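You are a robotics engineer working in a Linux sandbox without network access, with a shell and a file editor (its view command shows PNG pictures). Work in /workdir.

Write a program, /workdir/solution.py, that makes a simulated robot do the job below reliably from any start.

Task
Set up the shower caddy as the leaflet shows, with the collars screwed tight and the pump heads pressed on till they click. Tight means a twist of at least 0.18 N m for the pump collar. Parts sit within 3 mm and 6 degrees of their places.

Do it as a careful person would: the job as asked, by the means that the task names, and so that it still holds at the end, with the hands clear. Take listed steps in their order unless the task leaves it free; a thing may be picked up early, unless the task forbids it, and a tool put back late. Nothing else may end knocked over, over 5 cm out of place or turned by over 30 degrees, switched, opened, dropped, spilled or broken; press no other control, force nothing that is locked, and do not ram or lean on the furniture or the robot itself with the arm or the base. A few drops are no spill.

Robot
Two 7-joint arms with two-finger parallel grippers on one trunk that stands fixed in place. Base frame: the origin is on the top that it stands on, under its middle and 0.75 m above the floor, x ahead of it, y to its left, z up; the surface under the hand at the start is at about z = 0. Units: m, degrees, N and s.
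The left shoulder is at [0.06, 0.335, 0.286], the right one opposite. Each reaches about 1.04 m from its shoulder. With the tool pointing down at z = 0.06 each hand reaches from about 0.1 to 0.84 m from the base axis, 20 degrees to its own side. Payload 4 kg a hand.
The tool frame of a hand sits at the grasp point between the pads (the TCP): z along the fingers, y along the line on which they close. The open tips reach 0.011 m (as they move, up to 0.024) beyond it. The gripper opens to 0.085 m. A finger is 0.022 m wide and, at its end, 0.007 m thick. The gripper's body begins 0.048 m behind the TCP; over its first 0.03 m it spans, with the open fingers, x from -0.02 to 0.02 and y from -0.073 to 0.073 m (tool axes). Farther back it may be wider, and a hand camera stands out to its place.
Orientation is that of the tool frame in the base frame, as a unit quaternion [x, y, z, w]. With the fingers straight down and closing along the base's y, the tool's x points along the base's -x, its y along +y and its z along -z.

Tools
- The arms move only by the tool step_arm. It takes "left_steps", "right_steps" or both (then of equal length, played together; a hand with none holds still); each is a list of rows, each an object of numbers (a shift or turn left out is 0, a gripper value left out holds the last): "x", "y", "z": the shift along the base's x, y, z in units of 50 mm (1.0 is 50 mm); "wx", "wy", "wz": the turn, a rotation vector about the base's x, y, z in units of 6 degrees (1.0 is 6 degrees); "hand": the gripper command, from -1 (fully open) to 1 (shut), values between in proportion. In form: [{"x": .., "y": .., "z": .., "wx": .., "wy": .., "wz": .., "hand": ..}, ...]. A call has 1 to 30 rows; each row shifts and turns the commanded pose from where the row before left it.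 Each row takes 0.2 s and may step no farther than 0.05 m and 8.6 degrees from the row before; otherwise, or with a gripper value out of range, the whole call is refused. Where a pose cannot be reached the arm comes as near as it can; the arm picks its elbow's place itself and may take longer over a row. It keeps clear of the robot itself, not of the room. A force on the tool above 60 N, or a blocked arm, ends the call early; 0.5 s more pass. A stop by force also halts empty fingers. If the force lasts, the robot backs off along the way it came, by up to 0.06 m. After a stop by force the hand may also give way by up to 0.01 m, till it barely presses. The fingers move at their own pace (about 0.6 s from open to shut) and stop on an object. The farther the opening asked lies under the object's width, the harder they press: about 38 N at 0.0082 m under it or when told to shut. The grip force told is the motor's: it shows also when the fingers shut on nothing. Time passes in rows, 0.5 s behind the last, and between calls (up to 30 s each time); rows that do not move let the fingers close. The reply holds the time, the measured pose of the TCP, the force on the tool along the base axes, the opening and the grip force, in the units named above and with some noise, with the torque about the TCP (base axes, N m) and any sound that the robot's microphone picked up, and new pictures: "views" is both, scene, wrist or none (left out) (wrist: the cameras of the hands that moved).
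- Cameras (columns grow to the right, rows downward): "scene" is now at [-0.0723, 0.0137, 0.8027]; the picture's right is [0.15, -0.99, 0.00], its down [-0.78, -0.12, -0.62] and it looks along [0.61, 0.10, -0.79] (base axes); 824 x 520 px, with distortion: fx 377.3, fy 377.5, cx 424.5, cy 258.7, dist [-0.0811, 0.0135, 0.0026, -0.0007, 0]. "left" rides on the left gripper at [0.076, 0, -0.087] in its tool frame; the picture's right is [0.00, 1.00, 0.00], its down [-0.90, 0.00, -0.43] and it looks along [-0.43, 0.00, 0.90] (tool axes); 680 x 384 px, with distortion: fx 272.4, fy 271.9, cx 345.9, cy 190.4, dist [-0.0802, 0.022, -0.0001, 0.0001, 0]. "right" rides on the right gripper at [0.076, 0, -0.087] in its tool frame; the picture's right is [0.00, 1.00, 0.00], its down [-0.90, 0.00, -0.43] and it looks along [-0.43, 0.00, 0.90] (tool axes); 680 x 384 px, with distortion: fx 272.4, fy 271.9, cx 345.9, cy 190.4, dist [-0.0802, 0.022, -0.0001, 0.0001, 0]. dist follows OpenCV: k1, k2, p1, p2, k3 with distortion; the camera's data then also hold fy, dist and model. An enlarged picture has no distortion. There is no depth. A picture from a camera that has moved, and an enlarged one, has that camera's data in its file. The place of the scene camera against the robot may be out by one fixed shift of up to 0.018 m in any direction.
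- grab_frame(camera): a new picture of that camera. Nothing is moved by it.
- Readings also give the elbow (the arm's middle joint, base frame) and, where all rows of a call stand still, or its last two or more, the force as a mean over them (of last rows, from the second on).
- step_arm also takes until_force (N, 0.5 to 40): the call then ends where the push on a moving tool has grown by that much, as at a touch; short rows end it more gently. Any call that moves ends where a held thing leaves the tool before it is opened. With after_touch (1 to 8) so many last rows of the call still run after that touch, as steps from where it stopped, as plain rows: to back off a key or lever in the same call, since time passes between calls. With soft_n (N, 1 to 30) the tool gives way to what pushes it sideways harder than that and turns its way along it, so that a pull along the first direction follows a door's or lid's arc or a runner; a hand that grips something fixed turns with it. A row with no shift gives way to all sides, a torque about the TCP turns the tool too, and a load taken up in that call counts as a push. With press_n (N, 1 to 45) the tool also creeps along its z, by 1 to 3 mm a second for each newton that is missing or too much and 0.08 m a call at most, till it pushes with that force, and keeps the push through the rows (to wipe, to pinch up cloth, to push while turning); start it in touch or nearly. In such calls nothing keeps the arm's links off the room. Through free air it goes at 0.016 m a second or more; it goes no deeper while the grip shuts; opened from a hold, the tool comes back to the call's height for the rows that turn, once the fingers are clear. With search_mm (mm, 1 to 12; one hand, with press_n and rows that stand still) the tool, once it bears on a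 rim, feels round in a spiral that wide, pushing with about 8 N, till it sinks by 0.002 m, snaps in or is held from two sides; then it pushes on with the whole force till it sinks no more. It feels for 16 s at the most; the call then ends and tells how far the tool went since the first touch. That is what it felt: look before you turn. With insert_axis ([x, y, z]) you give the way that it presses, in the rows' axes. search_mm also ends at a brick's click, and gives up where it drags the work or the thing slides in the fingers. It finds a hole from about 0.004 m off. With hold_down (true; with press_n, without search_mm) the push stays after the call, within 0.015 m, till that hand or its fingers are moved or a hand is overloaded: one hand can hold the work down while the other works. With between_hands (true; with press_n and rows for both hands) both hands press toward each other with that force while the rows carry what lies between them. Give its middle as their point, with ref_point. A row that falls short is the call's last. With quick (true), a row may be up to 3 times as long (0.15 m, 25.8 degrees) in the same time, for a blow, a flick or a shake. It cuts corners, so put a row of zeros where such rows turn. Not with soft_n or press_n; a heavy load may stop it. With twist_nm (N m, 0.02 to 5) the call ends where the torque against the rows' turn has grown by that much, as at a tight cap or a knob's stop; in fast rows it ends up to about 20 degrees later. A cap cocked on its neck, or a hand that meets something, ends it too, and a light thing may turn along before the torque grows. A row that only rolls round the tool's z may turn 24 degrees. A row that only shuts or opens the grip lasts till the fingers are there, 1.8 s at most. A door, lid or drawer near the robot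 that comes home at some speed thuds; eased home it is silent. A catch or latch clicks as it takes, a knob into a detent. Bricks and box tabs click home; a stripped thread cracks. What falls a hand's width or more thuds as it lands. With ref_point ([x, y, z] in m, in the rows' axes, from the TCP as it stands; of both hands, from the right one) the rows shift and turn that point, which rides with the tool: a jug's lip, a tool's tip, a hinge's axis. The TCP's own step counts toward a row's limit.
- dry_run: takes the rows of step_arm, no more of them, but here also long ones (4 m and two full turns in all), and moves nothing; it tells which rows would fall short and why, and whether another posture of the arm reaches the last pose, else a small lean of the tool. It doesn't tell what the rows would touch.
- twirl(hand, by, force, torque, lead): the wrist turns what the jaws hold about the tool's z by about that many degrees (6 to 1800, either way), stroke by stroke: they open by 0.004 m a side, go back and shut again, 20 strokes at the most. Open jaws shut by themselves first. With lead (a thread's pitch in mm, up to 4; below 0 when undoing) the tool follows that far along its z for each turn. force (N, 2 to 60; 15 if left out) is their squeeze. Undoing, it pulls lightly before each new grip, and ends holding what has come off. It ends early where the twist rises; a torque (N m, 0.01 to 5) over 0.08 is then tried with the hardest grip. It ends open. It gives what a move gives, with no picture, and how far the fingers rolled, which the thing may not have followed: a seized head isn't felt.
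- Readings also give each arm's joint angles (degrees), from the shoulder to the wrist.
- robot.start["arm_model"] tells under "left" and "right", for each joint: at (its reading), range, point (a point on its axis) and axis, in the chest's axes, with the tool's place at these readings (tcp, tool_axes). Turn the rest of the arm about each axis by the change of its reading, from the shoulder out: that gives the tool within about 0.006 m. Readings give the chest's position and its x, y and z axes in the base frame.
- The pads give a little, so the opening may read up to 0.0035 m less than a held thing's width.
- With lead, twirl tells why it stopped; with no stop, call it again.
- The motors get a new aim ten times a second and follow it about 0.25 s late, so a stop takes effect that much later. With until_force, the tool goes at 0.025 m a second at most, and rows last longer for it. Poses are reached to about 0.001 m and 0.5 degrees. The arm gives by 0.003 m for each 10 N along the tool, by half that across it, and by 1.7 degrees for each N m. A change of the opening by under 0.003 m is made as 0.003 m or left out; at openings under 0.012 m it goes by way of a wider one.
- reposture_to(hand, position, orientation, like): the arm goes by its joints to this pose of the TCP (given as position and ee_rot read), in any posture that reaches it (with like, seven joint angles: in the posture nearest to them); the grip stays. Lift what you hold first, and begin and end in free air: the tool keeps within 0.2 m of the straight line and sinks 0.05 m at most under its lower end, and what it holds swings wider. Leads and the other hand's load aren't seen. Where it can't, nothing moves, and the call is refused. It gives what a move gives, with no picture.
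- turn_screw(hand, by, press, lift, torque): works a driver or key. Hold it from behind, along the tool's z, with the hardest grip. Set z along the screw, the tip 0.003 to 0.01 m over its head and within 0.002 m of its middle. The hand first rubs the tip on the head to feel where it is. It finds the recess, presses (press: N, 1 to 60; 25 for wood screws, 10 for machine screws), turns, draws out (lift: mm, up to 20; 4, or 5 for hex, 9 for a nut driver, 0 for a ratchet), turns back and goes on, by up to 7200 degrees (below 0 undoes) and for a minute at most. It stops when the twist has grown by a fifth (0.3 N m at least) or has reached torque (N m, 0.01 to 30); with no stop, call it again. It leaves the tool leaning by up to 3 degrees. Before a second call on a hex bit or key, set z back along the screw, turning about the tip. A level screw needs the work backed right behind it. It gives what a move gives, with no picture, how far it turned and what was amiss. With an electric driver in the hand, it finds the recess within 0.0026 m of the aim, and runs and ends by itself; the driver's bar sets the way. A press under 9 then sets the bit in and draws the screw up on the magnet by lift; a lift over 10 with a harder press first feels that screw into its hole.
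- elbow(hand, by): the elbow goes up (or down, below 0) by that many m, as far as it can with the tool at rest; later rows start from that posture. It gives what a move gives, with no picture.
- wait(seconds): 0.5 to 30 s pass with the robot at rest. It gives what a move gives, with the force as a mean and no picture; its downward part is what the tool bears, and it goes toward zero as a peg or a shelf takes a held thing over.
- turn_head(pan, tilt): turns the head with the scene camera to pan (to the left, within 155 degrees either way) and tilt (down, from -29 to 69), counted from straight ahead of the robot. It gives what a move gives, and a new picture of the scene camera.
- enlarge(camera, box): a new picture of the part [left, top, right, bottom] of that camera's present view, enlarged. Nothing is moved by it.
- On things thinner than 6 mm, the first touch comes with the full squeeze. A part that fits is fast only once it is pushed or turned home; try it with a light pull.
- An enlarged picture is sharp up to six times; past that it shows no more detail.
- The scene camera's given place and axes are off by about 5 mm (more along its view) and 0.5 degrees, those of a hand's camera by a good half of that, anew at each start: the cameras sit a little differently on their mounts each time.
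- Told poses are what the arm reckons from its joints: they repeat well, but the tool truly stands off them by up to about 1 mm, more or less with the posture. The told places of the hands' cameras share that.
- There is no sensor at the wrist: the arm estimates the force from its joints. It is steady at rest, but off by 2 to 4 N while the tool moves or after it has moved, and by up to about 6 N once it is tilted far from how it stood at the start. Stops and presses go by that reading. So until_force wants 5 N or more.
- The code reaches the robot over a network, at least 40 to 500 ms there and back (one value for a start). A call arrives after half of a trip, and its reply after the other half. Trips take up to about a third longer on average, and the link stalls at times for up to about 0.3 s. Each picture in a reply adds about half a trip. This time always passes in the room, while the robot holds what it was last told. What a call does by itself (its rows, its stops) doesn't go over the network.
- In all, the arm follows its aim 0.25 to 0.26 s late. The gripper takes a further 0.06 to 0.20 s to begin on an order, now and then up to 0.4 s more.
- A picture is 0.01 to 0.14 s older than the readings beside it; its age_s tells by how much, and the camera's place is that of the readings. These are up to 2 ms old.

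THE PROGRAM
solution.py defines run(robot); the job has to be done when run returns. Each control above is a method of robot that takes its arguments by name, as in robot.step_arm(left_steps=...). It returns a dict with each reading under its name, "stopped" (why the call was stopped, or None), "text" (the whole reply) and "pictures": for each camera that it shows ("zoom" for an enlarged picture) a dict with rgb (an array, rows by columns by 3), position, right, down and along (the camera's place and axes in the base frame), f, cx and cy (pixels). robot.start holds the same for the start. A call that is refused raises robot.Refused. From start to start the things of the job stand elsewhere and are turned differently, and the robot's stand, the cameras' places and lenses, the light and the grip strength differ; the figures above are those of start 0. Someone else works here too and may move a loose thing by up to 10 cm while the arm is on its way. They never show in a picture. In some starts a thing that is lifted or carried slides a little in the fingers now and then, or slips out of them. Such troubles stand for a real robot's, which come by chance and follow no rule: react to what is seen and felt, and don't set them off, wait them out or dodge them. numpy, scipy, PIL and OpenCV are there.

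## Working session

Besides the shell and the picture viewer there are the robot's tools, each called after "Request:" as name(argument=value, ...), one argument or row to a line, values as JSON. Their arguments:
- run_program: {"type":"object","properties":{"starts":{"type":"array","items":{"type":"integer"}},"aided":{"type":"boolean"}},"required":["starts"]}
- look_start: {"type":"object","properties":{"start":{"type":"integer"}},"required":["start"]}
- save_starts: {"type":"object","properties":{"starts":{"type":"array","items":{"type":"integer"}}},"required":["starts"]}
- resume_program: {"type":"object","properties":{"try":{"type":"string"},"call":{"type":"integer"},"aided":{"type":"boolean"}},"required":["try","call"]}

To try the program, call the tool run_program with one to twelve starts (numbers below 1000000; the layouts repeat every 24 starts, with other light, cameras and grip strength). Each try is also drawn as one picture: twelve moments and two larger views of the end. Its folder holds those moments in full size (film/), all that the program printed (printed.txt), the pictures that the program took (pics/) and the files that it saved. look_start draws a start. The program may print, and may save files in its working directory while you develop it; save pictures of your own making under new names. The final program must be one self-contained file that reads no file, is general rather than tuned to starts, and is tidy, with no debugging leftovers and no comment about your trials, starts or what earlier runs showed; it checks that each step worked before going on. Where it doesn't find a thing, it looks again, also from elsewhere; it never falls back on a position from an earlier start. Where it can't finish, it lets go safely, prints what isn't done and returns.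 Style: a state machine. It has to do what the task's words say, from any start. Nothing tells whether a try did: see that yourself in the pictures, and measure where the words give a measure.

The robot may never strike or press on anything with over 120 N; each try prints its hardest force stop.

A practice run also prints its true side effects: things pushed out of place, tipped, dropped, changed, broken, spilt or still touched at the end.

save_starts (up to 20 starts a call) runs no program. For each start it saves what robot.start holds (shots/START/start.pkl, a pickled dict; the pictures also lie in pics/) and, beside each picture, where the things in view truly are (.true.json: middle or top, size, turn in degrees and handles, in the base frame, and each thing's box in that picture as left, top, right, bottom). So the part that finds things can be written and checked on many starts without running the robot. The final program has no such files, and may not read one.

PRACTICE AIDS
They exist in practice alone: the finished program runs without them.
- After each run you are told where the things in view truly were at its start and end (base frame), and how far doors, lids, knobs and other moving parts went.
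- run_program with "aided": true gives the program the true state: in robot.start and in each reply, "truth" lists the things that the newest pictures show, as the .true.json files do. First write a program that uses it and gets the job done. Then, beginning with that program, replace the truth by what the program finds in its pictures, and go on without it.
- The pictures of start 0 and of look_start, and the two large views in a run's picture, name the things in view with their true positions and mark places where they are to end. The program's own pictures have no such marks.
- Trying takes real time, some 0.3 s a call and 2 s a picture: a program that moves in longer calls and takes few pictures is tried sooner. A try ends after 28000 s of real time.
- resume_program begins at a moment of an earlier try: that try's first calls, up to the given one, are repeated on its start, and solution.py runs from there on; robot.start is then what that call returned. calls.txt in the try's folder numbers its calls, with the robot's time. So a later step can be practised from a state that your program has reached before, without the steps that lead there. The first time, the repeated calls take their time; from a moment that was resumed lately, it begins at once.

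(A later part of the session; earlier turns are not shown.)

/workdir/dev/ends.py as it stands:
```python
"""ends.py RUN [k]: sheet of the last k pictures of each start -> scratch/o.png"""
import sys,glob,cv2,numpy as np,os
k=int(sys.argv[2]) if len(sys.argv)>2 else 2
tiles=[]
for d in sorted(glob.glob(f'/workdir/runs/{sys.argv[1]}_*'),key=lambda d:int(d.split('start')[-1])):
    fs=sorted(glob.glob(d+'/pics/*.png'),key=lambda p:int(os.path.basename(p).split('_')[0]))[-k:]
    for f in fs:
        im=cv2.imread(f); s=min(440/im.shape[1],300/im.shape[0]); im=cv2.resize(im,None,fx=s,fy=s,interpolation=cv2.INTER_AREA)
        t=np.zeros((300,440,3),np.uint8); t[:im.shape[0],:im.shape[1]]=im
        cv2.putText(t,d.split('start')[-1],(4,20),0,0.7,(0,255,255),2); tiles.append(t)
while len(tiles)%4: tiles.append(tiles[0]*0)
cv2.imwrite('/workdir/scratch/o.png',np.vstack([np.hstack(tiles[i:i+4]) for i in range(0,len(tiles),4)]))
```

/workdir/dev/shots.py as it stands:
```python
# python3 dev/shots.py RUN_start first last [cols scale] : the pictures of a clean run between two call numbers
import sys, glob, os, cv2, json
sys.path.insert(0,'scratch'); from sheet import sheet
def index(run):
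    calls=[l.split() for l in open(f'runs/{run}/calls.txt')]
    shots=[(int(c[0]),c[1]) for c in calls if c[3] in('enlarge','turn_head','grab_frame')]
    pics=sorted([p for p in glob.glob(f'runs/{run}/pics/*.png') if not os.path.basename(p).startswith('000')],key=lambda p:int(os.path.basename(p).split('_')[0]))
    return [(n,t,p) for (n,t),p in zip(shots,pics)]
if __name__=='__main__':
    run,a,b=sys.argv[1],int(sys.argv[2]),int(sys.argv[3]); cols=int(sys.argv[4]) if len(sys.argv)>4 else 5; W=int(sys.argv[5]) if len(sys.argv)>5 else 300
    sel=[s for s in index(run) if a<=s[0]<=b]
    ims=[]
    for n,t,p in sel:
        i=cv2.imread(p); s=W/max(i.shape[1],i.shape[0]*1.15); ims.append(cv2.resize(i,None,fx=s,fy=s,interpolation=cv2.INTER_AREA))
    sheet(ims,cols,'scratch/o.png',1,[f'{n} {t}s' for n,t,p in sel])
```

Request:
run_program(
  starts=[168,169,170,171,172,173,187],
)

```text
start 168: the program ran to its end; ended at 1567 s after 654 calls; force stops 0; side effects: none; picture: runs/058_start168/film.png
truly, at the start (base frame, m): shower caddy middle [0.527, -0.036, 0.015], turned -23.0 degrees; refill bottle middle [0.706, -0.312, 0.068], turned 131.0 degrees; pump tube middle [0.268, 0.071, 0.084], turned 132.0 degrees; name plate middle [0.689, -0.223, 0.021], turned 135.0 degrees; refill bottle middle [0.612, -0.276, 0.068], turned -129.0 degrees; pump tube middle [0.217, 0.127, 0.084], turned 132.0 degrees; name plate middle [0.795, -0.329, 0.021], turned 135.0 degrees; refill bottle middle [0.8, -0.489, 0.025], turned -45.0 degrees; pump tube middle [0.167, 0.182, 0.084], turned 132.0 degrees; name plate middle [0.742, -0.276, 0.021], turned 135.0 degrees; drip dish middle [0.913, -0.277, 0.022], turned -102.0 degrees; soap grid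 middle [0.803, -0.209, 0.02], turned 135.0 degrees; olive soap middle [0.75, -0.156, 0.023], turned 135.0 degrees; hand brush middle [0.363, 0.257, 0.054], turned 132.0 degrees; pump collar middle [0.316, 0.114, 0.019], turned 132.0 degrees; pump head middle [0.368, 0.161, 0.032], turned 132.0 degrees
truly, at the end (base frame, m): shower caddy middle [0.527, -0.036, 0.015], turned -23.0 degrees; refill bottle middle [0.414, 0.027, 0.064], turned 157.0 degrees; pump tube middle [0.415, 0.027, 0.086], turned 144.0 degrees; name plate middle [0.394, -0.02, 0.035], turned 157.0 degrees; refill bottle middle [0.484, -0.002, 0.064], turned -112.0 degrees; pump tube middle [0.484, -0.001, 0.086], turned 163.0 degrees; name plate middle [0.464, -0.049, 0.035], turned 157.0 degrees; refill bottle middle [0.553, -0.031, 0.064], turned -112.0 degrees; pump tube middle [0.553, -0.031, 0.086], turned 144.0 degrees; name plate middle [0.533, -0.078, 0.035], turned 157.0 degrees; drip dish middle [0.645, -0.086, 0.033], turned -23.0 degrees; soap grid middle [0.646, -0.085, 0.045], turned 157.0 degrees; olive soap middle [0.645, -0.086, 0.063], turned 157.0 degrees; hand brush middle [0.601, -0.05, 0.052], turned -23.0 degrees; pump collar middle [0.414, 0.027, 0.115], turned 70.0 degrees; pump head middle [0.411, 0.018, 0.155], turned -23.0 degrees
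orange bottle: there is no way to it from where the arms stood
orange bottle: it is not where it was
dish: the right arm was stopped: stopped in row 6 (right hand): the held thing left the tool; the commanded pose is now the measured one
soap: it is off the middle
brush: the right arm was stopped: stopped in row 6 (right hand): the held thing left the tool; the commanded pose is now the measured one
brush: the right arm was stopped: stopped in row 6 (right hand): the held thing left the tool; the commanded pose is now the measured one
the caddy is set up

start 169: the program ran to its end; ended at 1148 s after 489 calls; force stops 0; side effects: none; picture: runs/058_start169/film.png
truly, at the start (base frame, m): shower caddy middle [0.487, 0.008, 0.015], turned -175.0 degrees; refill bottle middle [0.405, -0.37, 0.068], turned 90.0 degrees; pump tube middle [0.396, 0.202, 0.084], turned 90.0 degrees; name plate middle [0.48, -0.295, 0.021], turned 90.0 degrees; refill bottle middle [0.371, -0.282, 0.068], turned -25.0 degrees; pump tube middle [0.396, 0.277, 0.084], turned 90.0 degrees; name plate middle [0.48, -0.445, 0.021], turned 90.0 degrees; refill bottle middle [0.337, -0.467, 0.062], turned 12.0 degrees; pump tube middle [0.396, 0.352, 0.084], turned 90.0 degrees; name plate middle [0.48, -0.37, 0.021], turned 90.0 degrees; drip dish middle [0.599, -0.473, 0.023], turned -116.0 degrees; soap grid middle [0.57, -0.365, 0.02], turned 90.0 degrees; olive soap middle [0.609, -0.26, 0.023], turned 144.0 degrees; hand brush middle [0.61, 0.239, 0.054], turned 139.0 degrees; pump collar middle [0.626, 0.389, 0.015], turned -157.0 degrees; pump head middle [0.531, 0.202, 0.032], turned 90.0 degrees
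truly, at the end (base frame, m): shower caddy middle [0.487, 0.008, 0.015], turned -175.0 degrees; refill bottle middle [0.616, 0.003, 0.064], turned 96.0 degrees; pump tube middle [0.616, 0.003, 0.086], turned 67.0 degrees; name plate middle [0.611, 0.054, 0.035], turned 5.0 degrees; refill bottle middle [0.541, -0.003, 0.064], turned 6.0 degrees; pump tube middle [0.541, -0.003, 0.086], turned 71.0 degrees; name plate middle [0.537, 0.048, 0.035], turned -175.0 degrees; refill bottle middle [0.466, -0.009, 0.064], turned 5.0 degrees; pump tube middle [0.465, -0.009, 0.086], turned 52.0 degrees; name plate middle [0.462, 0.042, 0.035], turned -175.0 degrees; drip dish middle [0.36, -0.003, 0.033], turned 5.0 degrees; soap grid middle [0.36, -0.003, 0.045], turned -175.0 degrees; olive soap middle [0.36, -0.003, 0.063], turned -175.0 degrees; hand brush middle [0.415, -0.013, 0.052], turned 6.0 degrees; pump collar middle [0.616, 0.003, 0.115], turned 151.0 degrees; pump head middle [0.465, 0.001, 0.156], turned -175.0 degrees
the caddy is set up

start 170: the program ran to its end; ended at 2392 s after 1074 calls; force stops 0; side effects: purple name plate on the floor; picture: runs/058_start170/film.png
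truly, at the start (base frame, m): shower caddy middle [0.487, -0.096, 0.015], turned 179.0 degrees; refill bottle middle [0.405, -0.37, 0.068], turned 90.0 degrees; pump tube middle [0.405, 0.195, 0.084], turned 90.0 degrees; name plate middle [0.48, -0.295, 0.021], turned 90.0 degrees; refill bottle middle [0.425, -0.188, 0.043], turned 169.0 degrees; pump tube middle [0.405, 0.27, 0.084], turned 90.0 degrees; name plate middle [0.48, -0.445, 0.021], turned 90.0 degrees; refill bottle middle [0.458, -0.544, 0.025], turned 133.0 degrees; pump tube middle [0.405, 0.345, 0.084], turned 90.0 degrees; name plate middle [0.48, -0.37, 0.021], turned 90.0 degrees; drip dish middle [0.628, -0.483, 0.023], turned -138.0 degrees; soap grid middle [0.605, -0.372, 0.02], turned -11.0 degrees; olive soap middle [0.532, -0.256, 0.023], turned 86.0 degrees; hand brush middle [0.595, 0.323, 0.054], turned 178.0 degrees; pump collar middle [0.623, 0.167, 0.019], turned -106.0 degrees; pump head middle [0.54, 0.195, 0.032], turned 90.0 degrees
truly, at the end (base frame, m): shower caddy middle [0.487, -0.096, 0.015], turned 179.0 degrees; refill bottle middle [0.615, -0.113, 0.064], turned 90.0 degrees; pump tube middle [0.615, -0.112, 0.086], turned 44.0 degrees; name plate middle [0.615, -0.061, 0.035], turned 179.0 degrees; refill bottle middle [0.54, -0.112, 0.064], turned 90.0 degrees; pump tube middle [0.54, -0.112, 0.086], turned 61.0 degrees; refill bottle middle [0.465, -0.111, 0.064], turned 0.0 degrees; pump tube middle [0.465, -0.111, 0.086], turned 46.0 degrees; name plate middle [0.48, -0.37, 0.021], turned 90.0 degrees; drip dish middle [0.628, -0.483, 0.023], turned -138.0 degrees; soap grid middle [0.605, -0.372, 0.02], turned -11.0 degrees; olive soap middle [0.532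, -0.256, 0.023], turned 86.0 degrees; hand brush middle [0.595, 0.323, 0.054], turned 178.0 degrees; pump collar middle [0.54, -0.112, 0.115], turned -147.0 degrees; pump head middle [0.615, -0.102, 0.155], turned 179.0 degrees; pump collar middle [0.615, -0.113, 0.115], turned 45.0 degrees
purple plate: the right arm was stopped: stopped in row 11 (right hand): the held thing left the tool; the commanded pose is now the measured one
purple plate: it is not to be found
purple plate: it is not to be found
purple plate: it is not to be found
purple plate: it is not to be found
purple plate: it is not to be found
purple plate: it is not to be found
purple plate: it is not to be found
purple plate: it is not to be found
purple plate: it is not to be found
purple plate: it is not to be found
purple plate: it is not to be found
purple plate: it is not to be found
not done: purple plate, orange plate, dish, grid, soap, brush

start 171: the program ran to its end; ended at 1337 s after 509 calls; force stops 0; side effects: none; picture: runs/058_start171/film.png
truly, at the start (base frame, m): shower caddy middle [0.495, -0.1, 0.015], turned -14.0 degrees; refill bottle middle [0.407, -0.378, 0.068], turned 92.0 degrees; pump tube middle [0.405, 0.195, 0.084], turned 90.0 degrees; name plate middle [0.48, -0.301, 0.021], turned 92.0 degrees; refill bottle middle [0.406, -0.264, 0.068], turned 131.0 degrees; pump tube middle [0.405, 0.27, 0.084], turned 90.0 degrees; name plate middle [0.484, -0.451, 0.021], turned 92.0 degrees; refill bottle middle [0.375, -0.478, 0.068], turned 27.0 degrees; pump tube middle [0.405, 0.345, 0.084], turned 90.0 degrees; name plate middle [0.482, -0.376, 0.021], turned 92.0 degrees; drip dish middle [0.606, -0.494, 0.021], turned 110.0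 degrees; soap grid middle [0.602, -0.371, 0.02], turned -175.0 degrees; olive soap middle [0.632, -0.28, 0.023], turned 86.0 degrees; hand brush middle [0.347, 0.266, 0.044], turned -131.0 degrees; pump collar middle [0.615, 0.162, 0.019], turned -147.0 degrees; pump head middle [0.54, 0.195, 0.032], turned 90.0 degrees
truly, at the end (base frame, m): shower caddy middle [0.492, -0.098, 0.015], turned -14.0 degrees; refill bottle middle [0.372, -0.053, 0.064], turned 166.0 degrees; pump tube middle [0.373, -0.052, 0.086], turned 76.0 degrees; name plate middle [0.359, -0.101, 0.035], turned 166.0 degrees; refill bottle middle [0.445, -0.07, 0.064], turned 76.0 degrees; pump tube middle [0.444, -0.071, 0.086], turned 61.0 degrees; name plate middle [0.432, -0.12, 0.035], turned -14.0 degrees; refill bottle middle [0.517, -0.089, 0.064], turned 77.0 degrees; pump tube middle [0.518, -0.089, 0.086], turned 47.0 degrees; name plate middle [0.505, -0.138, 0.035], turned -14.0 degrees; drip dish middle [0.617, -0.129, 0.033], turned 166.0 degrees; soap grid middle [0.617, -0.129, 0.045], turned -14.0 degrees; olive soap middle [0.617, -0.128, 0.063], turned 166.0 degrees; hand brush middle [0.566, -0.101, 0.052], turned -13.0 degrees; pump collar middle [0.372, -0.053, 0.115], turned 168.0 degrees; pump head middle [0.515, -0.099, 0.155], turned -14.0 degrees
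the caddy is set up

start 172: the program ran to its end; ended at 1455 s after 623 calls; force stops 0; side effects: none; picture: runs/058_start172/film.png
truly, at the start (base frame, m): shower caddy middle [0.524, -0.098, 0.015], turned 98.0 degrees; refill bottle middle [0.424, -0.406, 0.068], turned -124.0 degrees; pump tube middle [0.412, 0.152, 0.084], turned 88.0 degrees; name plate middle [0.48, -0.345, 0.021], turned 90.0 degrees; refill bottle middle [0.398, -0.319, 0.068], turned -143.0 degrees; pump tube middle [0.415, 0.227, 0.084], turned 88.0 degrees; name plate middle [0.48, -0.495, 0.021], turned 90.0 degrees; refill bottle middle [0.409, -0.61, 0.025], turned 14.0 degrees; pump tube middle [0.417, 0.302, 0.084], turned 88.0 degrees; name plate middle [0.48, -0.42, 0.021], turned 90.0 degrees; drip dish middle [0.55, -0.511, 0.023], turned 56.0 degrees; soap grid middle [0.57, -0.415, 0.02], turned 90.0 degrees; olive soap middle [0.62, -0.326, 0.023], turned -120.0 degrees; hand brush middle [0.619, 0.32, 0.054], turned 132.0 degrees; pump collar middle [0.477, 0.149, 0.019], turned 88.0 degrees; pump head middle [0.547, 0.146, 0.032], turned 88.0 degrees
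truly, at the end (base frame, m): shower caddy middle [0.526, -0.122, 0.015], turned 98.0 degrees; refill bottle middle [0.529, -0.251, 0.064], turned -81.0 degrees; pump tube middle [0.529, -0.251, 0.086], turned 42.0 degrees; name plate middle [0.58, -0.243, 0.035], turned 98.0 degrees; refill bottle middle [0.518, -0.177, 0.064], turned -81.0 degrees; pump tube middle [0.518, -0.176, 0.086], turned 54.0 degrees; name plate middle [0.569, -0.169, 0.035], turned 98.0 degrees; refill bottle middle [0.508, -0.103, 0.064], turned -171.0 degrees; pump tube middle [0.508, -0.102, 0.086], turned 50.0 degrees; name plate middle [0.558, -0.095, 0.035], turned 98.0 degrees; drip dish middle [0.508, 0.005, 0.033], turned 98.0 degrees; soap grid middle [0.508, 0.004, 0.045], turned 98.0 degrees; olive soap middle [0.507, 0.004, 0.063], turned -82.0 degrees; hand brush middle [0.5, -0.052, 0.052], turned 98.0 degrees; pump collar middle [0.529, -0.251, 0.115], turned 93.0 degrees; pump head middle [0.54, -0.25, 0.155], turned 99.0 degrees
orange bottle: it has slid too far in the fingers
soap: it is off the middle
brush: the left arm was stopped: stopped in row 13 (left hand): the held thing left the tool; the commanded pose is now the measured one
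brush: there is no way to it from where the arms stood
brush: the left arm was stopped: stopped in row 2 (left hand): the held thing left the tool; the commanded pose is now the measured one
the caddy is set up

start 173: the program ran to its end; ended at 1441 s after 574 calls; force stops 0; side effects: none; picture: runs/058_start173/film.png
truly, at the start (base frame, m): shower caddy middle [0.577, -0.014, 0.015], turned -39.0 degrees; refill bottle middle [0.687, -0.305, 0.068], turned -172.0 degrees; pump tube middle [0.293, 0.084, 0.084], turned 134.0 degrees; name plate middle [0.689, -0.223, 0.021], turned 135.0 degrees; refill bottle middle [0.625, -0.236, 0.068], turned 132.0 degrees; pump tube middle [0.241, 0.138, 0.084], turned 134.0 degrees; name plate middle [0.795, -0.329, 0.021], turned 135.0 degrees; refill bottle middle [0.74, -0.427, 0.068], turned 6.0 degrees; pump tube middle [0.189, 0.192, 0.084], turned 134.0 degrees; name plate middle [0.742, -0.276, 0.021], turned 135.0 degrees; drip dish middle [0.859, -0.265, 0.023], turned 135.0 degrees; soap grid middle [0.803, -0.209, 0.02], turned 135.0 degrees; olive soap middle [0.75, -0.156, 0.023], turned 135.0 degrees; hand brush middle [0.327, 0.359, 0.054], turned -29.0 degrees; pump collar middle [0.342, 0.096, 0.019], turned 134.0 degrees; pump head middle [0.391, 0.178, 0.032], turned 134.0 degrees
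truly, at the end (base frame, m): shower caddy middle [0.574, -0.018, 0.015], turned -38.0 degrees; refill bottle middle [0.482, 0.073, 0.064], turned -128.0 degrees; pump tube middle [0.482, 0.073, 0.086], turned 137.0 degrees; name plate middle [0.45, 0.032, 0.035], turned 142.0 degrees; refill bottle middle [0.542, 0.027, 0.064], turned 52.0 degrees; pump tube middle [0.541, 0.027, 0.086], turned 98.0 degrees; name plate middle [0.51, -0.014, 0.035], turned 142.0 degrees; refill bottle middle [0.601, -0.019, 0.064], turned -38.0 degrees; pump tube middle [0.6, -0.019, 0.086], turned 73.0 degrees; name plate middle [0.569, -0.06, 0.035], turned 142.0 degrees; drip dish middle [0.675, -0.097, 0.033], turned 142.0 degrees; soap grid middle [0.676, -0.097, 0.045], turned 142.0 degrees; olive soap middle [0.675, -0.096, 0.063], turned 142.0 degrees; hand brush middle [0.641, -0.051, 0.052], turned 140.0 degrees; pump collar middle [0.601, -0.019, 0.115], turned 22.0 degrees; pump head middle [0.535, 0.019, 0.155], turned -38.0 degrees
soap: it is off the middle
the caddy is set up

start 187: the program ran to its end; ended at 1458 s after 554 calls; force stops 0; side effects: none; picture: runs/058_start187/film.png
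truly, at the start (base frame, m): shower caddy middle [0.52, -0.075, 0.015], turned 134.0 degrees; refill bottle middle [0.63, -0.416, 0.025], turned 134.0 degrees; pump tube middle [0.271, 0.059, 0.084], turned 132.0 degrees; name plate middle [0.69, -0.223, 0.021], turned 136.0 degrees; refill bottle middle [0.62, -0.29, 0.068], turned -42.0 degrees; pump tube middle [0.22, 0.115, 0.084], turned 132.0 degrees; name plate middle [0.797, -0.328, 0.021], turned 136.0 degrees; refill bottle middle [0.767, -0.402, 0.068], turned -52.0 degrees; pump tube middle [0.17, 0.171, 0.084], turned 132.0 degrees; name plate middle [0.744, -0.275, 0.021], turned 136.0 degrees; drip dish middle [0.915, -0.245, 0.023], turned -74.0 degrees; soap grid middle [0.803, -0.188, 0.02], turned 158.0 degrees; olive soap middle [0.747, -0.1, 0.022], turned -85.0 degrees; hand brush middle [0.312, 0.302, 0.054], turned 96.0 degrees; pump collar middle [0.401, 0.216, 0.019], turned 142.0 degrees; pump head middle [0.371, 0.15, 0.032], turned 132.0 degrees
truly, at the end (base frame, m): shower caddy middle [0.519, -0.076, 0.015], turned 135.0 degrees; refill bottle middle [0.599, -0.177, 0.064], turned -134.0 degrees; pump tube middle [0.599, -0.177, 0.086], turned 94.0 degrees; name plate middle [0.634, -0.141, 0.035], turned -45.0 degrees; refill bottle middle [0.545, -0.124, 0.064], turned -135.0 degrees; pump tube middle [0.545, -0.123, 0.086], turned 90.0 degrees; name plate middle [0.581, -0.088, 0.035], turned -46.0 degrees; refill bottle middle [0.493, -0.07, 0.064], turned -135.0 degrees; pump tube middle [0.493, -0.07, 0.086], turned 43.0 degrees; name plate middle [0.529, -0.034, 0.035], turned -45.0 degrees; drip dish middle [0.429, 0.016, 0.033], turned -45.0 degrees; soap grid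 middle [0.429, 0.015, 0.045], turned -45.0 degrees; olive soap middle [0.429, 0.015, 0.063], turned -45.0 degrees; hand brush middle [0.457, -0.034, 0.052], turned 135.0 degrees; pump collar middle [0.599, -0.177, 0.115], turned 24.0 degrees; pump head middle [0.606, -0.169, 0.155], turned 135.0 degrees
the caddy is set up
```

```bash
cd /workdir; cmp solution.py scratch/final_v6.py && echo same; python3 dev/ends.py 058; awk '{printf "%s:%d:%s ", $1,$2,substr($4,1,4)}' runs/058_start170/calls.txt | tr ' ' '\n' | sed -n 340,440p | tr '\n' ' '; ls runs/058_start170/film
```

```text
same
340:950:step 341:951:step 342:953:step 343:957:step 344:958:step 345:958:enla 346:958:enla 347:961:step 348:961:enla 349:961:enla 350:963:enla 351:963:enla 352:964:step 353:966:step 354:968:step 355:969:step 356:972:step 357:973:step 358:975:step 359:975:enla 360:975:enla 361:980:step 362:983:step 363:984:turn 364:985:enla 365:985:enla 366:988:step 367:990:step 368:992:step 369:994:step 370:998:step 371:1000:step 372:1000:enla 373:1000:enla 374:1002:step 375:1004:step 376:1009:step 377:1011:step 378:1012:step 379:1014:step 380:1014:enla 381:1014:enla 382:1017:step 383:1021:step 384:1023:step 385:1024:turn 386:1024:enla 387:1024:enla 388:1028:step 389:1029:step 390:1031:step 391:1033:step 392:1036:step 393:1037:step 394:1040:step 395:1040:enla 396:1041:enla 397:1041:enla 398:1044:turn 399:1044:enla 400:1048:step 401:1048:enla 402:1048:enla 403:1052:step 404:1052:enla 405:1052:enla 406:1056:step 407:1056:enla 408:1056:enla 409:1060:step 410:1065:step 411:1065:enla 412:1065:enla 413:1068:step 414:1068:enla 415:1069:enla 416:1074:step 417:1079:step 418:1079:enla 419:1079:enla 420:1086:step 421:1089:step 422:1089:enla 423:1089:enla 424:1095:step 425:1095:enla 426:1095:enla 427:1101:step 428:1106:step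 429:1106:enla 430:1106:enla 431:1112:step 432:1117:step 433:1117:enla 434:1117:enla 435:1122:step 436:1124:turn 437:1124:enla 438:1128:step 439:1128:enla 440:1128:enla 00_0s.png
01_95s.png
02_188s.png
03_328s.png
04_672s.png
05_985s.png
06_1124s.png
07_1355s.png
08_1668s.png
09_1996s.png
10_2144s.png
11_2392s.png
```

View /workdir/scratch/o.png

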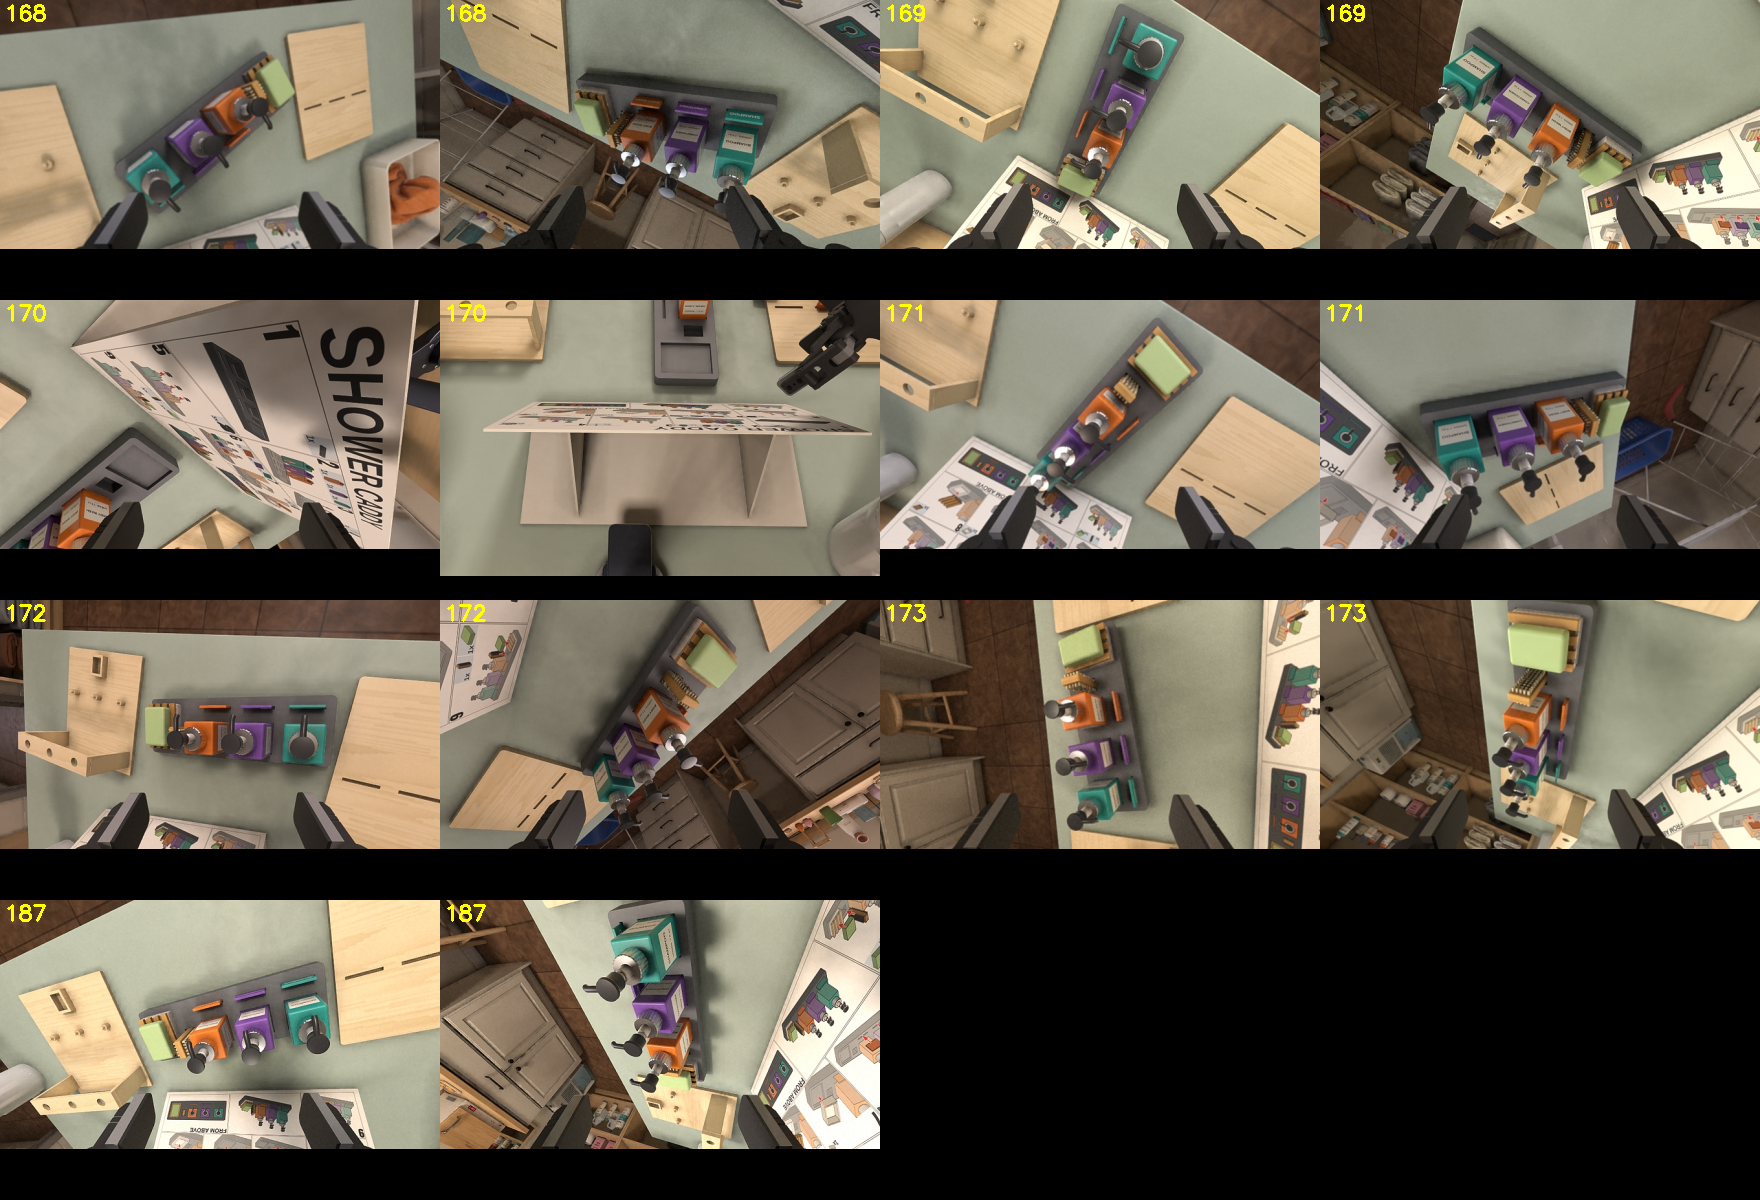

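```bash
cd /workdir && grep -n "^def \|^class " src/f_planning.py; sed -n "$(grep -n '^def ways_out' src/f_planning.py | cut -d: -f1),+95p" src/f_planning.py; grep -n "def travel" -A42 src/g_world.py
```

```text
10:def yawed(count):
14:def backed(tools, by):
18:def raised(tools, by):
22:def ringed(pose, radius):
28:class Grip:
40:def grips(point, width, yaws, reach, spots, cost=0.0, axes=np.eye(3)):
49:class Kind:
85:def corners(inset, cost, across=5.5):
89:def make_kinds():
154:class Space:
191:def posture_cost(kinematics, tools):
198:def crowding(room):
203:class Station:
223:class Plan:
241:class Stations:
286:def transfers(part, takes, leaves, whim=0.0, extra=0.0):
303:def in_air(arm, grip, tool):
308:def mutual_room(first, second):
321:def hand_overs(part, kind, takes, leaves, spaces, whim=0.0):
343:def meeting_place(give, receive, spaces):
357:def resting_places(part, table, around):
372:def dense(start, end, extra_turns=0):
379:class Route:
384:def plan_route(space, start, joints, goal, opening, load=np.zeros((0, 3)), tries=40):
458:def rehearse(plan, spaces, giver=Solids()):
476:def drags(part, kind, spaces, table):
503:def viewpoints(arm, space, hiders, middle, probes, distance, slants, taken=(), variety=0.0):
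63:    def travel(self, arm, goal, opening=None, tries=40):
64-        """Go to a pose round all known things; the other arm parks if it is idle. False if there is no way."""
65-        other = self.rig.other(arm)
66-        if goal is not arm.home and not other.load:
67-            self.park(other)
68-        if opening and abs(opening - arm.width) > 3 * MM and self.space(arm).room(arm.tool[None], opening) < 1:
69-            self.park(arm)  # the fingers have no room to open or shut where they are
70-        arm.raise_elbow(0.02)
71-        space = Space(arm, self.obstacles(arm.load) + other.solids)
72-        route = plan_route(space, arm.tool, arm.joints, goal, opening or arm.opening, arm.load_points, tries)
73-        if route:
74-            for poses in route.legs or [[]]:
75-                arm.follow(poses, opening)
76-                arm.raise_elbow(0.04)
77-        return bool(route)
78-
79-    def look(self, middle, radius, distance, slants, arms=None, probes=None, variety=0.0, ignore=()):
80-        """Add a picture of a place from a new side."""
81-        probes = dome(middle, 0.4 * radius) if probes is None else probes
82-        taken = [view.pose for view in self.views if norm(view.eye - middle) < 1.3 * distance
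83-                 and view.contains(view.project(probes)[0]).mean() > 0.7]
84-        arms = arms or [arm for arm in self.rig.arms if arm.load] or self.rig.arms
85-        busy = sum((arm.solids for arm in self.rig.arms if arm.load and arm not in arms), Solids())
86-        hiders = solids_of(self.others(*ignore)) + self.rig.body + busy
87-        options = (viewpoints(arm, self.space(arm, arm.load) + busy.grown(0.02), hiders, middle, probes, distance, slants,
88-                              taken, variety) for arm in arms)
89-        for _, arm, tool in itertools.islice(heapq.merge(*options, key=lambda option: option[0]), 8):
90-            if self.travel(arm, tool, None if arm.load else OPEN, tries=10):
91-                self.views.append(self.rig.shoot(arm, dome(middle, radius)))
92-                return
93-
94-    def find_fixture(self, thing, views, count, rejected=()):
95-        """The best finding of a fixture on the table, clear of the others and of some rejected places, or None."""
96-        others, clear = self.others(thing), 0.35 * np.ptp(thing.shape.hull[:, :2], axis=0).min()
97-
98-        def barred(points):
99-            taken = (solids_of(others).distances(points * (1, 1, 0)) < clear).any(0)
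100-            return taken | close_to(points, rejected, clear) | (self.table.inset(points) < 0.02)
101-
102-        return find(thing, views, others, self.table, count, barred, [] if thing.last is None else [thing.last])
103-
104-    def place_flat_fixtures(self, views, count):
105-        for thing in self.fixtures:sed: -e expression #1, char 1: unknown command: ','
```

```bash
cd /workdir && sed -n 150,475p src/f_planning.py; grep -n "^class Table" -A48 src/d_search.py
```

```text
            + grips((0, 0, 17), 34, [0, 180], 25, [(0, 1, 1)] + corners(0, 1.2), 0, on_end)))
    return {kind.name: kind for kind in kinds}


class Space:
    """Clearance checks of one arm against fixed solids and the table."""

    def __init__(self, arm, solids):
        self.arm, self.kinematics, self.solids = arm, arm.kinematics, solids

    def __add__(self, solids):
        return Space(self.arm, self.solids + solids)

    def gaps(self, tools, points):
        """Distances from anything of points that ride with the tool, poses by points."""
        flat = apply(tools, points).reshape(-1, 3)
        gaps = flat[:, 2].copy()
        extents = np.einsum("nij,nj->ni", np.abs(self.solids.poses[:, :3, :3]), self.solids.halves) + 0.03
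        lows, highs = self.solids.poses[:, :3, 3] - extents, self.solids.poses[:, :3, 3] + extents
        near = ((lows < flat.max(0)) & (highs > flat.min(0))).all(1)
        for group in (near & (highs[:, 2] < 0.09), near & (highs[:, 2] >= 0.09)):
            if group.any():
                close = ((flat > lows[group].min(0)) & (flat < highs[group].max(0))).all(1)
                gaps[close] = np.minimum(gaps[close], self.solids.only(group).distances(flat[close]).min(0))
        return gaps.reshape(len(tools), -1)

    def arm_gaps(self, tools, elbows=None):
        points = self.kinematics.link_points(tools, self.kinematics.elbows(tools) if elbows is None else elbows)
        flat = points.reshape(-1, 3)
        gaps = np.minimum(self.solids.distances(flat).min(0, initial=1), flat[:, 2])
        return gaps.reshape(len(tools), -1).min(1) - 0.055

    def room(self, tools, opening):
        """The least room over the poses, as a share of what is needed; the first is tried alone, to fail fast."""
        points, needs = hand_points(round(opening, 3))
        room = (self.gaps(tools[:1], points) / needs).min()
        if room > TIGHTEST:
            room = min(room, (self.gaps(tools, points) / needs).min(), self.arm_gaps(tools[[0, -1]]).min() / 0.015)
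        return room


def posture_cost(kinematics, tools):
    """Zero for easy poses, rising toward the joints' limits; inf beyond them."""
    joints, margin = kinematics.solve(tools)
    cost = np.exp(-np.maximum(margin, 0) / 8) + np.abs(joints[..., 6]) / 400 + 0.4 * np.exp(-(joints[..., 5] / 15) ** 2)
    return np.where(margin > 0, cost + np.maximum(angle_between(tools[..., :3, 2], -Z) - 20, 0) / 50, np.inf)


def crowding(room):
    return 2.5 * np.exp(1.8 * (TIGHTEST - room)) if room > TIGHTEST else np.inf


@dataclass(order=True)
class Station:
    """Where an arm takes or leaves a part."""
    cost: float
    arm: Arm = field(compare=False)
    grip: Grip = field(compare=False)
    tool: np.ndarray = field(compare=False)
    opening: float = field(compare=False)  # to come or go with
    back: float = field(compare=False)  # the straight way along the fingers without the part
    rise: float = field(compare=False)  # the straight way up or down with it

    @property
    def clear(self):
        return backed(self.tool, self.back)

    @property
    def above(self):
        return raised(self.tool, self.rise)


@dataclass(order=True)
class Plan:
    """One arm's move of a part; after a hand-over, then is the other arm's. With no leave it is only picked up."""
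    cost: float
    part: Thing = field(compare=False)
    grasp: np.ndarray = field(compare=False)  # the tool in the part's frame
    take: Station = field(compare=False)
    leave: Station = field(compare=False, default=None)
    then: "Plan" = field(compare=False, default=None)

    @property
    def arm(self):
        return self.take.arm

    @property
    def goal(self):
        return self.leave.tool @ inverse(self.grasp)


class Stations:
    """All the tool poses for some grips on a part at some poses, checked for room when they are asked for."""

    def __init__(self, space, choices, poses, rise, margin):
        self.space, self.choices, self.rise = space, choices, rise
        self.tools = poses @ np.array([grip.tool for grip in choices])[:, None]
        self.backs = np.array([grip.depth + margin for grip in choices])
        self.bounds = sum(posture_cost(space.kinematics, tools) for tools in
                          (self.tools, backed(self.tools, self.backs[:, None]), raised(self.tools, rise))) / 3
        self.bounds += np.array([[grip.cost / 2] for grip in choices])
        self.best = functools.lru_cache(maxsize=None)(self.cheapest)

    def checked(self, index, variant):
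        """The station for one grip and pose with the best opening, or None if there is no room."""
        space, grip, tool, back = self.space, self.choices[index], self.tools[index, variant], self.backs[index]
        shut = space.room(raised(tool, np.linspace(0, self.rise, 4)), grip.width)
        best, least = None, np.inf
        for extra, cost in ((0.016, 0), (0.009, 0.4), (0.005, 1.3)) if shut > TIGHTEST else ():
            opening = round(min(grip.width + extra, OPEN), 3)
            room = min(shut, space.room(backed(tool, back * np.linspace(0, 1, 5) ** 1.5), opening))
            if cost + crowding(room) < least:
                best, least = opening, cost + crowding(room)
            if room > 0.9 * min(shut, 2):
                break
        if best is None:
            return None
        eye = (backed(tool, back / 2) @ space.arm.mount)[:3, 3]
        hidden = space.solids.hide(eye, dome(apply(tool, tip_reach(grip.width) * Z) + 0.005 * Z, 0.018)).mean()
        return Station(self.bounds[index, variant] + least + 1.5 * hidden, space.arm, grip, tool, best, back, self.rise)

    def cheapest(self, index):
        best = None
        for variant in np.argsort(self.bounds[index]):
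            if self.bounds[index, variant] >= (best.cost - 0.25 if best else np.inf):
                break
            best = min(filter(None, (best, self.checked(index, variant))), default=None)
        return best

    def each_grip(self):
        return sorted(filter(None, map(self.best, range(len(self.choices)))))

    def each_pose(self):
        return sorted(filter(None, (self.checked(*where) for where in np.argwhere(np.isfinite(self.bounds)))))


def transfers(part, takes, leaves, whim=0.0, extra=0.0):
    """Plans for one arm to move a part between two sets of stations, cheapest first; whim varies the order."""
    count = len(leaves.choices)
    extras = extra + whim * RANDOM.exponential(size=count)
    bounds = extras + takes.bounds[:count].min(1) + leaves.bounds.min(1)
    ready = []
    for index in np.argsort(bounds)[:np.isfinite(bounds).sum()]:
        while ready and ready[0].cost < bounds[index] + 0.4:
            yield heapq.heappop(ready)
        take = takes.best(index)
        leave = take and leaves.best(index)
        if leave:
            cost = extras[index] + take.cost + leave.cost
            heapq.heappush(ready, Plan(cost, part, inverse(part.pose) @ take.tool, take, leave))
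    yield from sorted(ready)


def in_air(arm, grip, tool):
    """A station with nothing under the part, as for a hand-over."""
    return Station(0, arm, grip, tool, round(min(grip.width + 0.012, OPEN), 3), grip.depth + 0.025, 0)


def mutual_room(first, second):
    """The room that each of two hands on one part has, coming or going past the other, less 2 mm for errors."""
    rooms = []
    for one, other in ((first, second), (second, first)):
        solids = hand_shape(round(other.grip.width, 3)).solids.moved(other.tool)
        for opening, by in ((one.grip.width, 0), (one.opening, 0), (one.opening, 0.015), (one.opening, one.back)):
            points, needs = hand_points(round(opening, 3))
            rooms.append(((solids.distances(apply(backed(one.tool, by), points)).min(0) - 2 * MM) / needs).min())
            if rooms[-1] < TIGHTEST:
                return 0
    return min(rooms)


def hand_overs(part, kind, takes, leaves, spaces, whim=0.0):
    """Plans in which one arm takes the part and the other puts it in its place."""
    symmetries = kind.symmetries[::max(len(kind.symmetries) // 8, 1)]
    grasps = np.reshape([symmetries @ leave.grip.tool for leave in leaves], (-1, 4, 4))
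    leaves = [leave for leave in leaves for _ in symmetries]
    probes = np.array([apply(grasp, hand_probes(leave.grip.width)) for grasp, leave in zip(grasps, leaves)])
    pairs = []
    for take in takes if leaves else ():
        grasp = inverse(part.pose) @ take.tool
        solids = hand_shape(round(take.grip.width, 3)).solids.moved(grasp)
        gaps = solids.distances(probes.reshape(-1, 3)).min(0).reshape(len(probes), -1).min(1)
        pairs += [(take.cost + leaves[i].cost + 3 * np.exp(-gaps[i] / 0.008) + whim * RANDOM.exponential(),
                   take, in_air(take.arm, take.grip, grasp), in_air(leaves[i].arm, leaves[i].grip, grasps[i]), leaves[i])
                  for i in np.argsort(-gaps)[:min((gaps > 0.005).sum(), 12)] if leaves[i].arm is not take.arm]
    for cost, take, give, receive, leave in sorted(pairs, key=lambda pair: pair[0])[:600]:
        if mutual_room(give, receive) > TIGHTEST:
            place = meeting_place(give, receive, spaces)
            if place is not None:
                then = Plan(cost, part, receive.tool, replace(receive, tool=place @ receive.tool), leave)
                yield Plan(cost, part, give.tool, take, replace(give, tool=place @ give.tool), then)


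def meeting_place(give, receive, spaces):
    """A pose of the part in the air at which both arms hold it with ease, or None."""
    places = frame(RANDOM.uniform((0.3, -0.2, 0.18), (0.65, 0.2, 0.34), (2000, 3)),
                   Rotation.random(2000, RANDOM).as_matrix())
    cost = 2 * places[:, 2, 3] + sum(posture_cost(hand.arm.kinematics, places @ tool) / 2
                                     for hand in (give, receive) for tool in (hand.tool, hand.clear))
    for place in places[np.argsort(cost)[:min(np.isfinite(cost).sum(), 25)]]:
        if all(spaces[one.arm].room(place @ np.array([one.tool, one.clear]), one.opening) > 2
               and Space(one.arm, other.arm.solids_at(place @ other.tool)).arm_gaps((place @ one.tool)[None]) > 0.04
               for one, other in ((give, receive), (receive, give))):
            return place
    return None


def resting_places(part, table, around):
    """Poses in which a part could be put down on free table: upright if it stands so, else the lowest first."""
    shape = part.shape
    grid = np.array(list(itertools.product(spaced(0.2, 0.8, 0.04), spaced(-0.6, 0.6, 0.04), [0.01])))
    room = np.minimum(around.distances(grid).min(0), table.inset(grid) - 0.05) - shape.radius
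    cost = norm(grid - part.middle) + norm(grid - (0.42, 0, 0)) - 5 * np.minimum(room, 0.07)
    places = grid[np.argsort(cost + 9 * (room < 0.02))[:12:3]]
    rests = frame(rotation=ON_ANY_FACE) @ frame(-shape.middle)
    heights = -apply(rests, shape.hull)[..., 2].min(1)
    foot = shape.hull[shape.hull[:, 2] < shape.hull[:, 2].min() + MM]
    stands = np.ptp(foot[:, :2], axis=0).min() > 0.6 * heights[0]
    for i, place in itertools.product(np.argsort(heights - stands * (np.arange(len(rests)) == 0)), places):
        yield frame(np.r_[place[:2], heights[i]]) @ yawed(12) @ rests[i]


def dense(start, end, extra_turns=0):
    """Close poses along a straight move."""
    length, angle = sweep(start, end, extra_turns, np.ones(1))[1]
    return sweep(start, end, extra_turns, np.linspace(0, 1, int(length / 0.014 + angle / 6) + 2))[0]


@dataclass
class Route:
    legs: list  # for each straight move, the poses of its rows
    joints: np.ndarray  # at its end


def plan_route(space, start, joints, goal, opening, load=np.zeros((0, 3)), tries=40):
    """A clear way between two poses, as low and direct as can be found; else None."""
    points, needs = hand_points(round(opening, 3), coarse=True)
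    points, needs = np.vstack([points, load]), np.r_[needs, np.full(len(load), 2 * MM)]
    ends = np.array([start, goal])
    spare = np.minimum(np.minimum((space.gaps(ends, points) - needs).min(1), space.arm_gaps(ends)), 0.015)
    standing = space.kinematics.track(joints, ends[:1])  # an elbow that has swung aside may have less room than that
    lack = spare[0] - space.arm_gaps(ends[:1], standing[1])[0] if standing else 0

    def leg(first, joints, last):
        change = difference(first, last)
        if norm(change) < 1e-4:
            return Route([], joints)
        plumb = norm(np.delete(change, 2)) < 1e-4
        for extra_turns in (0, -np.sign(joints[6]) * space.kinematics.side):
            tools = dense(first, last, extra_turns)
            away = np.array([norm(apply(tools, points[::40]) - apply(end, points[::40])).mean(1) for end in ends])
            wanted = np.minimum((spare[:, None] - 2 * MM + 0.15 * away).min(0), 0 if plumb and not extra_turns else 0.015)
            if len(tools) > 80 or any(((space.gaps(tools[i:i + 8], points) - needs).min(1) < wanted[i:i + 8]).any()
                                      for i in range(0, len(tools), 8)):
                return None
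            tracked = space.kinematics.track(joints, tools)
            if tracked:
                clear = (space.arm_gaps(tools, tracked[1]) > wanted - np.maximum(lack - 0.15 * away[0], 0)).all()
                return Route([paced(first, last, extra_turns)], tracked[0]) if clear else None
        return None

    def up_to(pose, height):
        return raised(pose, max(height - pose[2, 3], 0))

    def wander(pose):
        """A random pose higher up, perhaps farther back, to the side, leaning less or turned."""
        back, aside, upright, turned = RANDOM.random(4) < (0.4, 0.5, 0.5, 0.3)
        shift = aside * RANDOM.normal(size=3) * (0.07, 0.07, 0) - back * RANDOM.uniform(0, 0.1) * pose[:3, 2]
        swing = np.radians(angle_between(pose[:3, 2], -Z)) * unit(np.cross(pose[:3, 2], -Z))
        pose = nudged(pose, np.r_[shift, upright * RANDOM.uniform(0.2, 1.2) * swing]) @ at(yaw=turned * RANDOM.normal() * 70)
        return up_to(pose, min(pose[2, 3] + RANDOM.uniform(0, 0.22), 0.45))

    def joins(first, last):
        joints, margins = space.kinematics.solve(np.array([first, last]))
        return margins[1] > 0 and leg(first, joints[0], last)

    def ways_out(end):
        """Where the way up is barred, the clear moves back: along the fingers, or flatter."""
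        if joins(end, raised(end, 0.05)):
            return []
        backs = -unit(end[:3, 2] * np.array([(1, 1, 1), (1, 1, 0.6), (1, 1, 0.3)]))
        return [[end, out] for length in (0.04, 0.09) for out in shifted(end, length * backs) if joins(end, out)]

    def detours():
        yield []
        for height in np.arange(min(start[2, 3], goal[2, 3]) + 0.02, 0.46, 0.03):
            yield [up_to(start, height), up_to(goal, height)]
        trees = [[[end]] + ways_out(end) for end in ends]  # the clear chains of poses that lead away from each end
        for side in [0, 1] * tries:
            chain, far = (tree[RANDOM.integers(len(tree))] for tree in (trees[side], trees[1 - side]))
            via = wander(chain[-1])
            if len(chain) < 4 and joins(chain[-1], via):
                trees[side].append(chain + [via])
                if joins(far[-1], via):
                    yield (chain[1:] + [via] + far[:0:-1])[::1 - 2 * side]

    for vias in detours():
        stops, route = [start, *vias, goal], Route([], joints)
        for first, last in zip(stops, stops[1:]):
            more = leg(first, route.joints, last)
            if more is None:
                break
            route = Route(route.legs + more.legs, more.joints)
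        else:
            return route
    return None


def rehearse(plan, spaces, giver=Solids()):
    """Whether the arms get through the whole plan from where they are."""
    arm, take, leave, shape = plan.arm, plan.take, plan.leave, plan.part.shape
    space, joints = spaces[arm], arm.joints
    if not arm.load:
        crowded = space + giver + shape.solids.moved(take.tool @ inverse(plan.grasp))
        way = plan_route(crowded, arm.tool, joints, take.clear, take.opening)
        lifted = way and arm.kinematics.track(
            way.joints, np.concatenate([dense(take.clear, take.tool), dense(take.tool, take.above)]))
        if not lifted or not leave:
            return bool(lifted)
        joints = lifted[0]
    way = plan_route(space, take.above, joints, leave.above, take.grip.width, apply(inverse(plan.grasp), shape.cloud))
    done = way and arm.kinematics.track(
        way.joints, np.concatenate([dense(leave.above, leave.tool), dense(leave.tool, leave.clear)]))
    return bool(done) and (not plan.then or rehearse(plan.then, spaces, arm.solids_at(leave.tool)))


299:class Table:
300-    """The table top: the rectangle that takes in the most of its colour and the least floor in a picture."""
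301-
302-    def __init__(self, view):
303-        grid = RANDOM.uniform((-0.3, -1.1, 0), (1.4, 1.1, 0), (40000, 3))
304-        grid = grid[view.contains(view.project(grid)[0]) & ~view.robot.hide(view.eye, grid)]
305-        x, y = view.project(grid)[0].astype(int).T
306-        votes, most = (view.chance(["table"]) - view.chance(["floor"]) - 0.1)[y, x], -np.inf
307-        self.bare = thinned(grid[(votes > 0.6) & (norm(grid - 0.45 * X) < 0.6)], 3000)
308-        for axes in turn(Z, np.arange(90))[:, :2, :2]:
309-            places, within, spans = axes @ grid[:, :2].T, np.ones((2, len(grid)), bool), np.zeros((2, 2))
310-            for i in (0, 1, 0, 1):
311-                spans[i] = low, high = richest_span(places[i], votes * within[1 - i])
312-                within[i] = (places[i] >= low) & (places[i] <= high)
313-            if votes[within.all(0)].sum() > most:
314-                most = votes[within.all(0)].sum()
315-                self.sides = np.r_[np.c_[-axes, spans[:, 0]], np.c_[axes, -spans[:, 1]]]
316-
317-    def inset(self, points):
318-        """How far each point lies inside the outline."""
319-        return -(points[..., :2] @ self.sides[:, :2].T + self.sides[:, 2]).max(-1)
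320-
321-
322-def nowhere(points):
323-    return np.zeros(len(points), bool)
324-
325-
326-def close_to(points, places, distance):
327-    return (norm(points[:, None] - np.reshape(places, (-1, 3))) < distance).any(1)
328-
329-
330-def unchanged(before, after):
331-    """A test of points for whether two pictures of one resting camera show them alike, and no solids hide them."""
332-    logs = [np.log(cv2.GaussianBlur(view.rgb.astype(np.float32), (0, 0), 1) + 15) for view in (before, after)]
333-    change = cv2.dilate(np.abs(logs[0] - logs[1]).max(2), np.ones((5, 5)))
334-
335-    def test(points, hiders):
336-        x, y = np.clip(after.project(points)[0], 0, after.size - 1).astype(int).T
337-        still, hiders = change[y, x] < 0.1, hiders + before.robot + after.robot
338-        still[still] = ~hiders.hide(after.eye, (points + 0.015 * unit(after.eye - points))[still])
339-        return still
340-    return test
341-
342-
343-def likely_places(thing, views, around, table, count, barred):
344-    """Places where the views agree on the thing's colour and no known thing explains it."""
345-    shape = thing.shape
346-    size = np.sqrt(shape.skin[:, 6].sum() / 4) * MM
347-    step = np.clip(size / 4, 0.006, 0.02)
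```

```bash
cd /workdir && python3 dev/shots.py 058_start170 385 405 4 470
```

```text
(no output)
```

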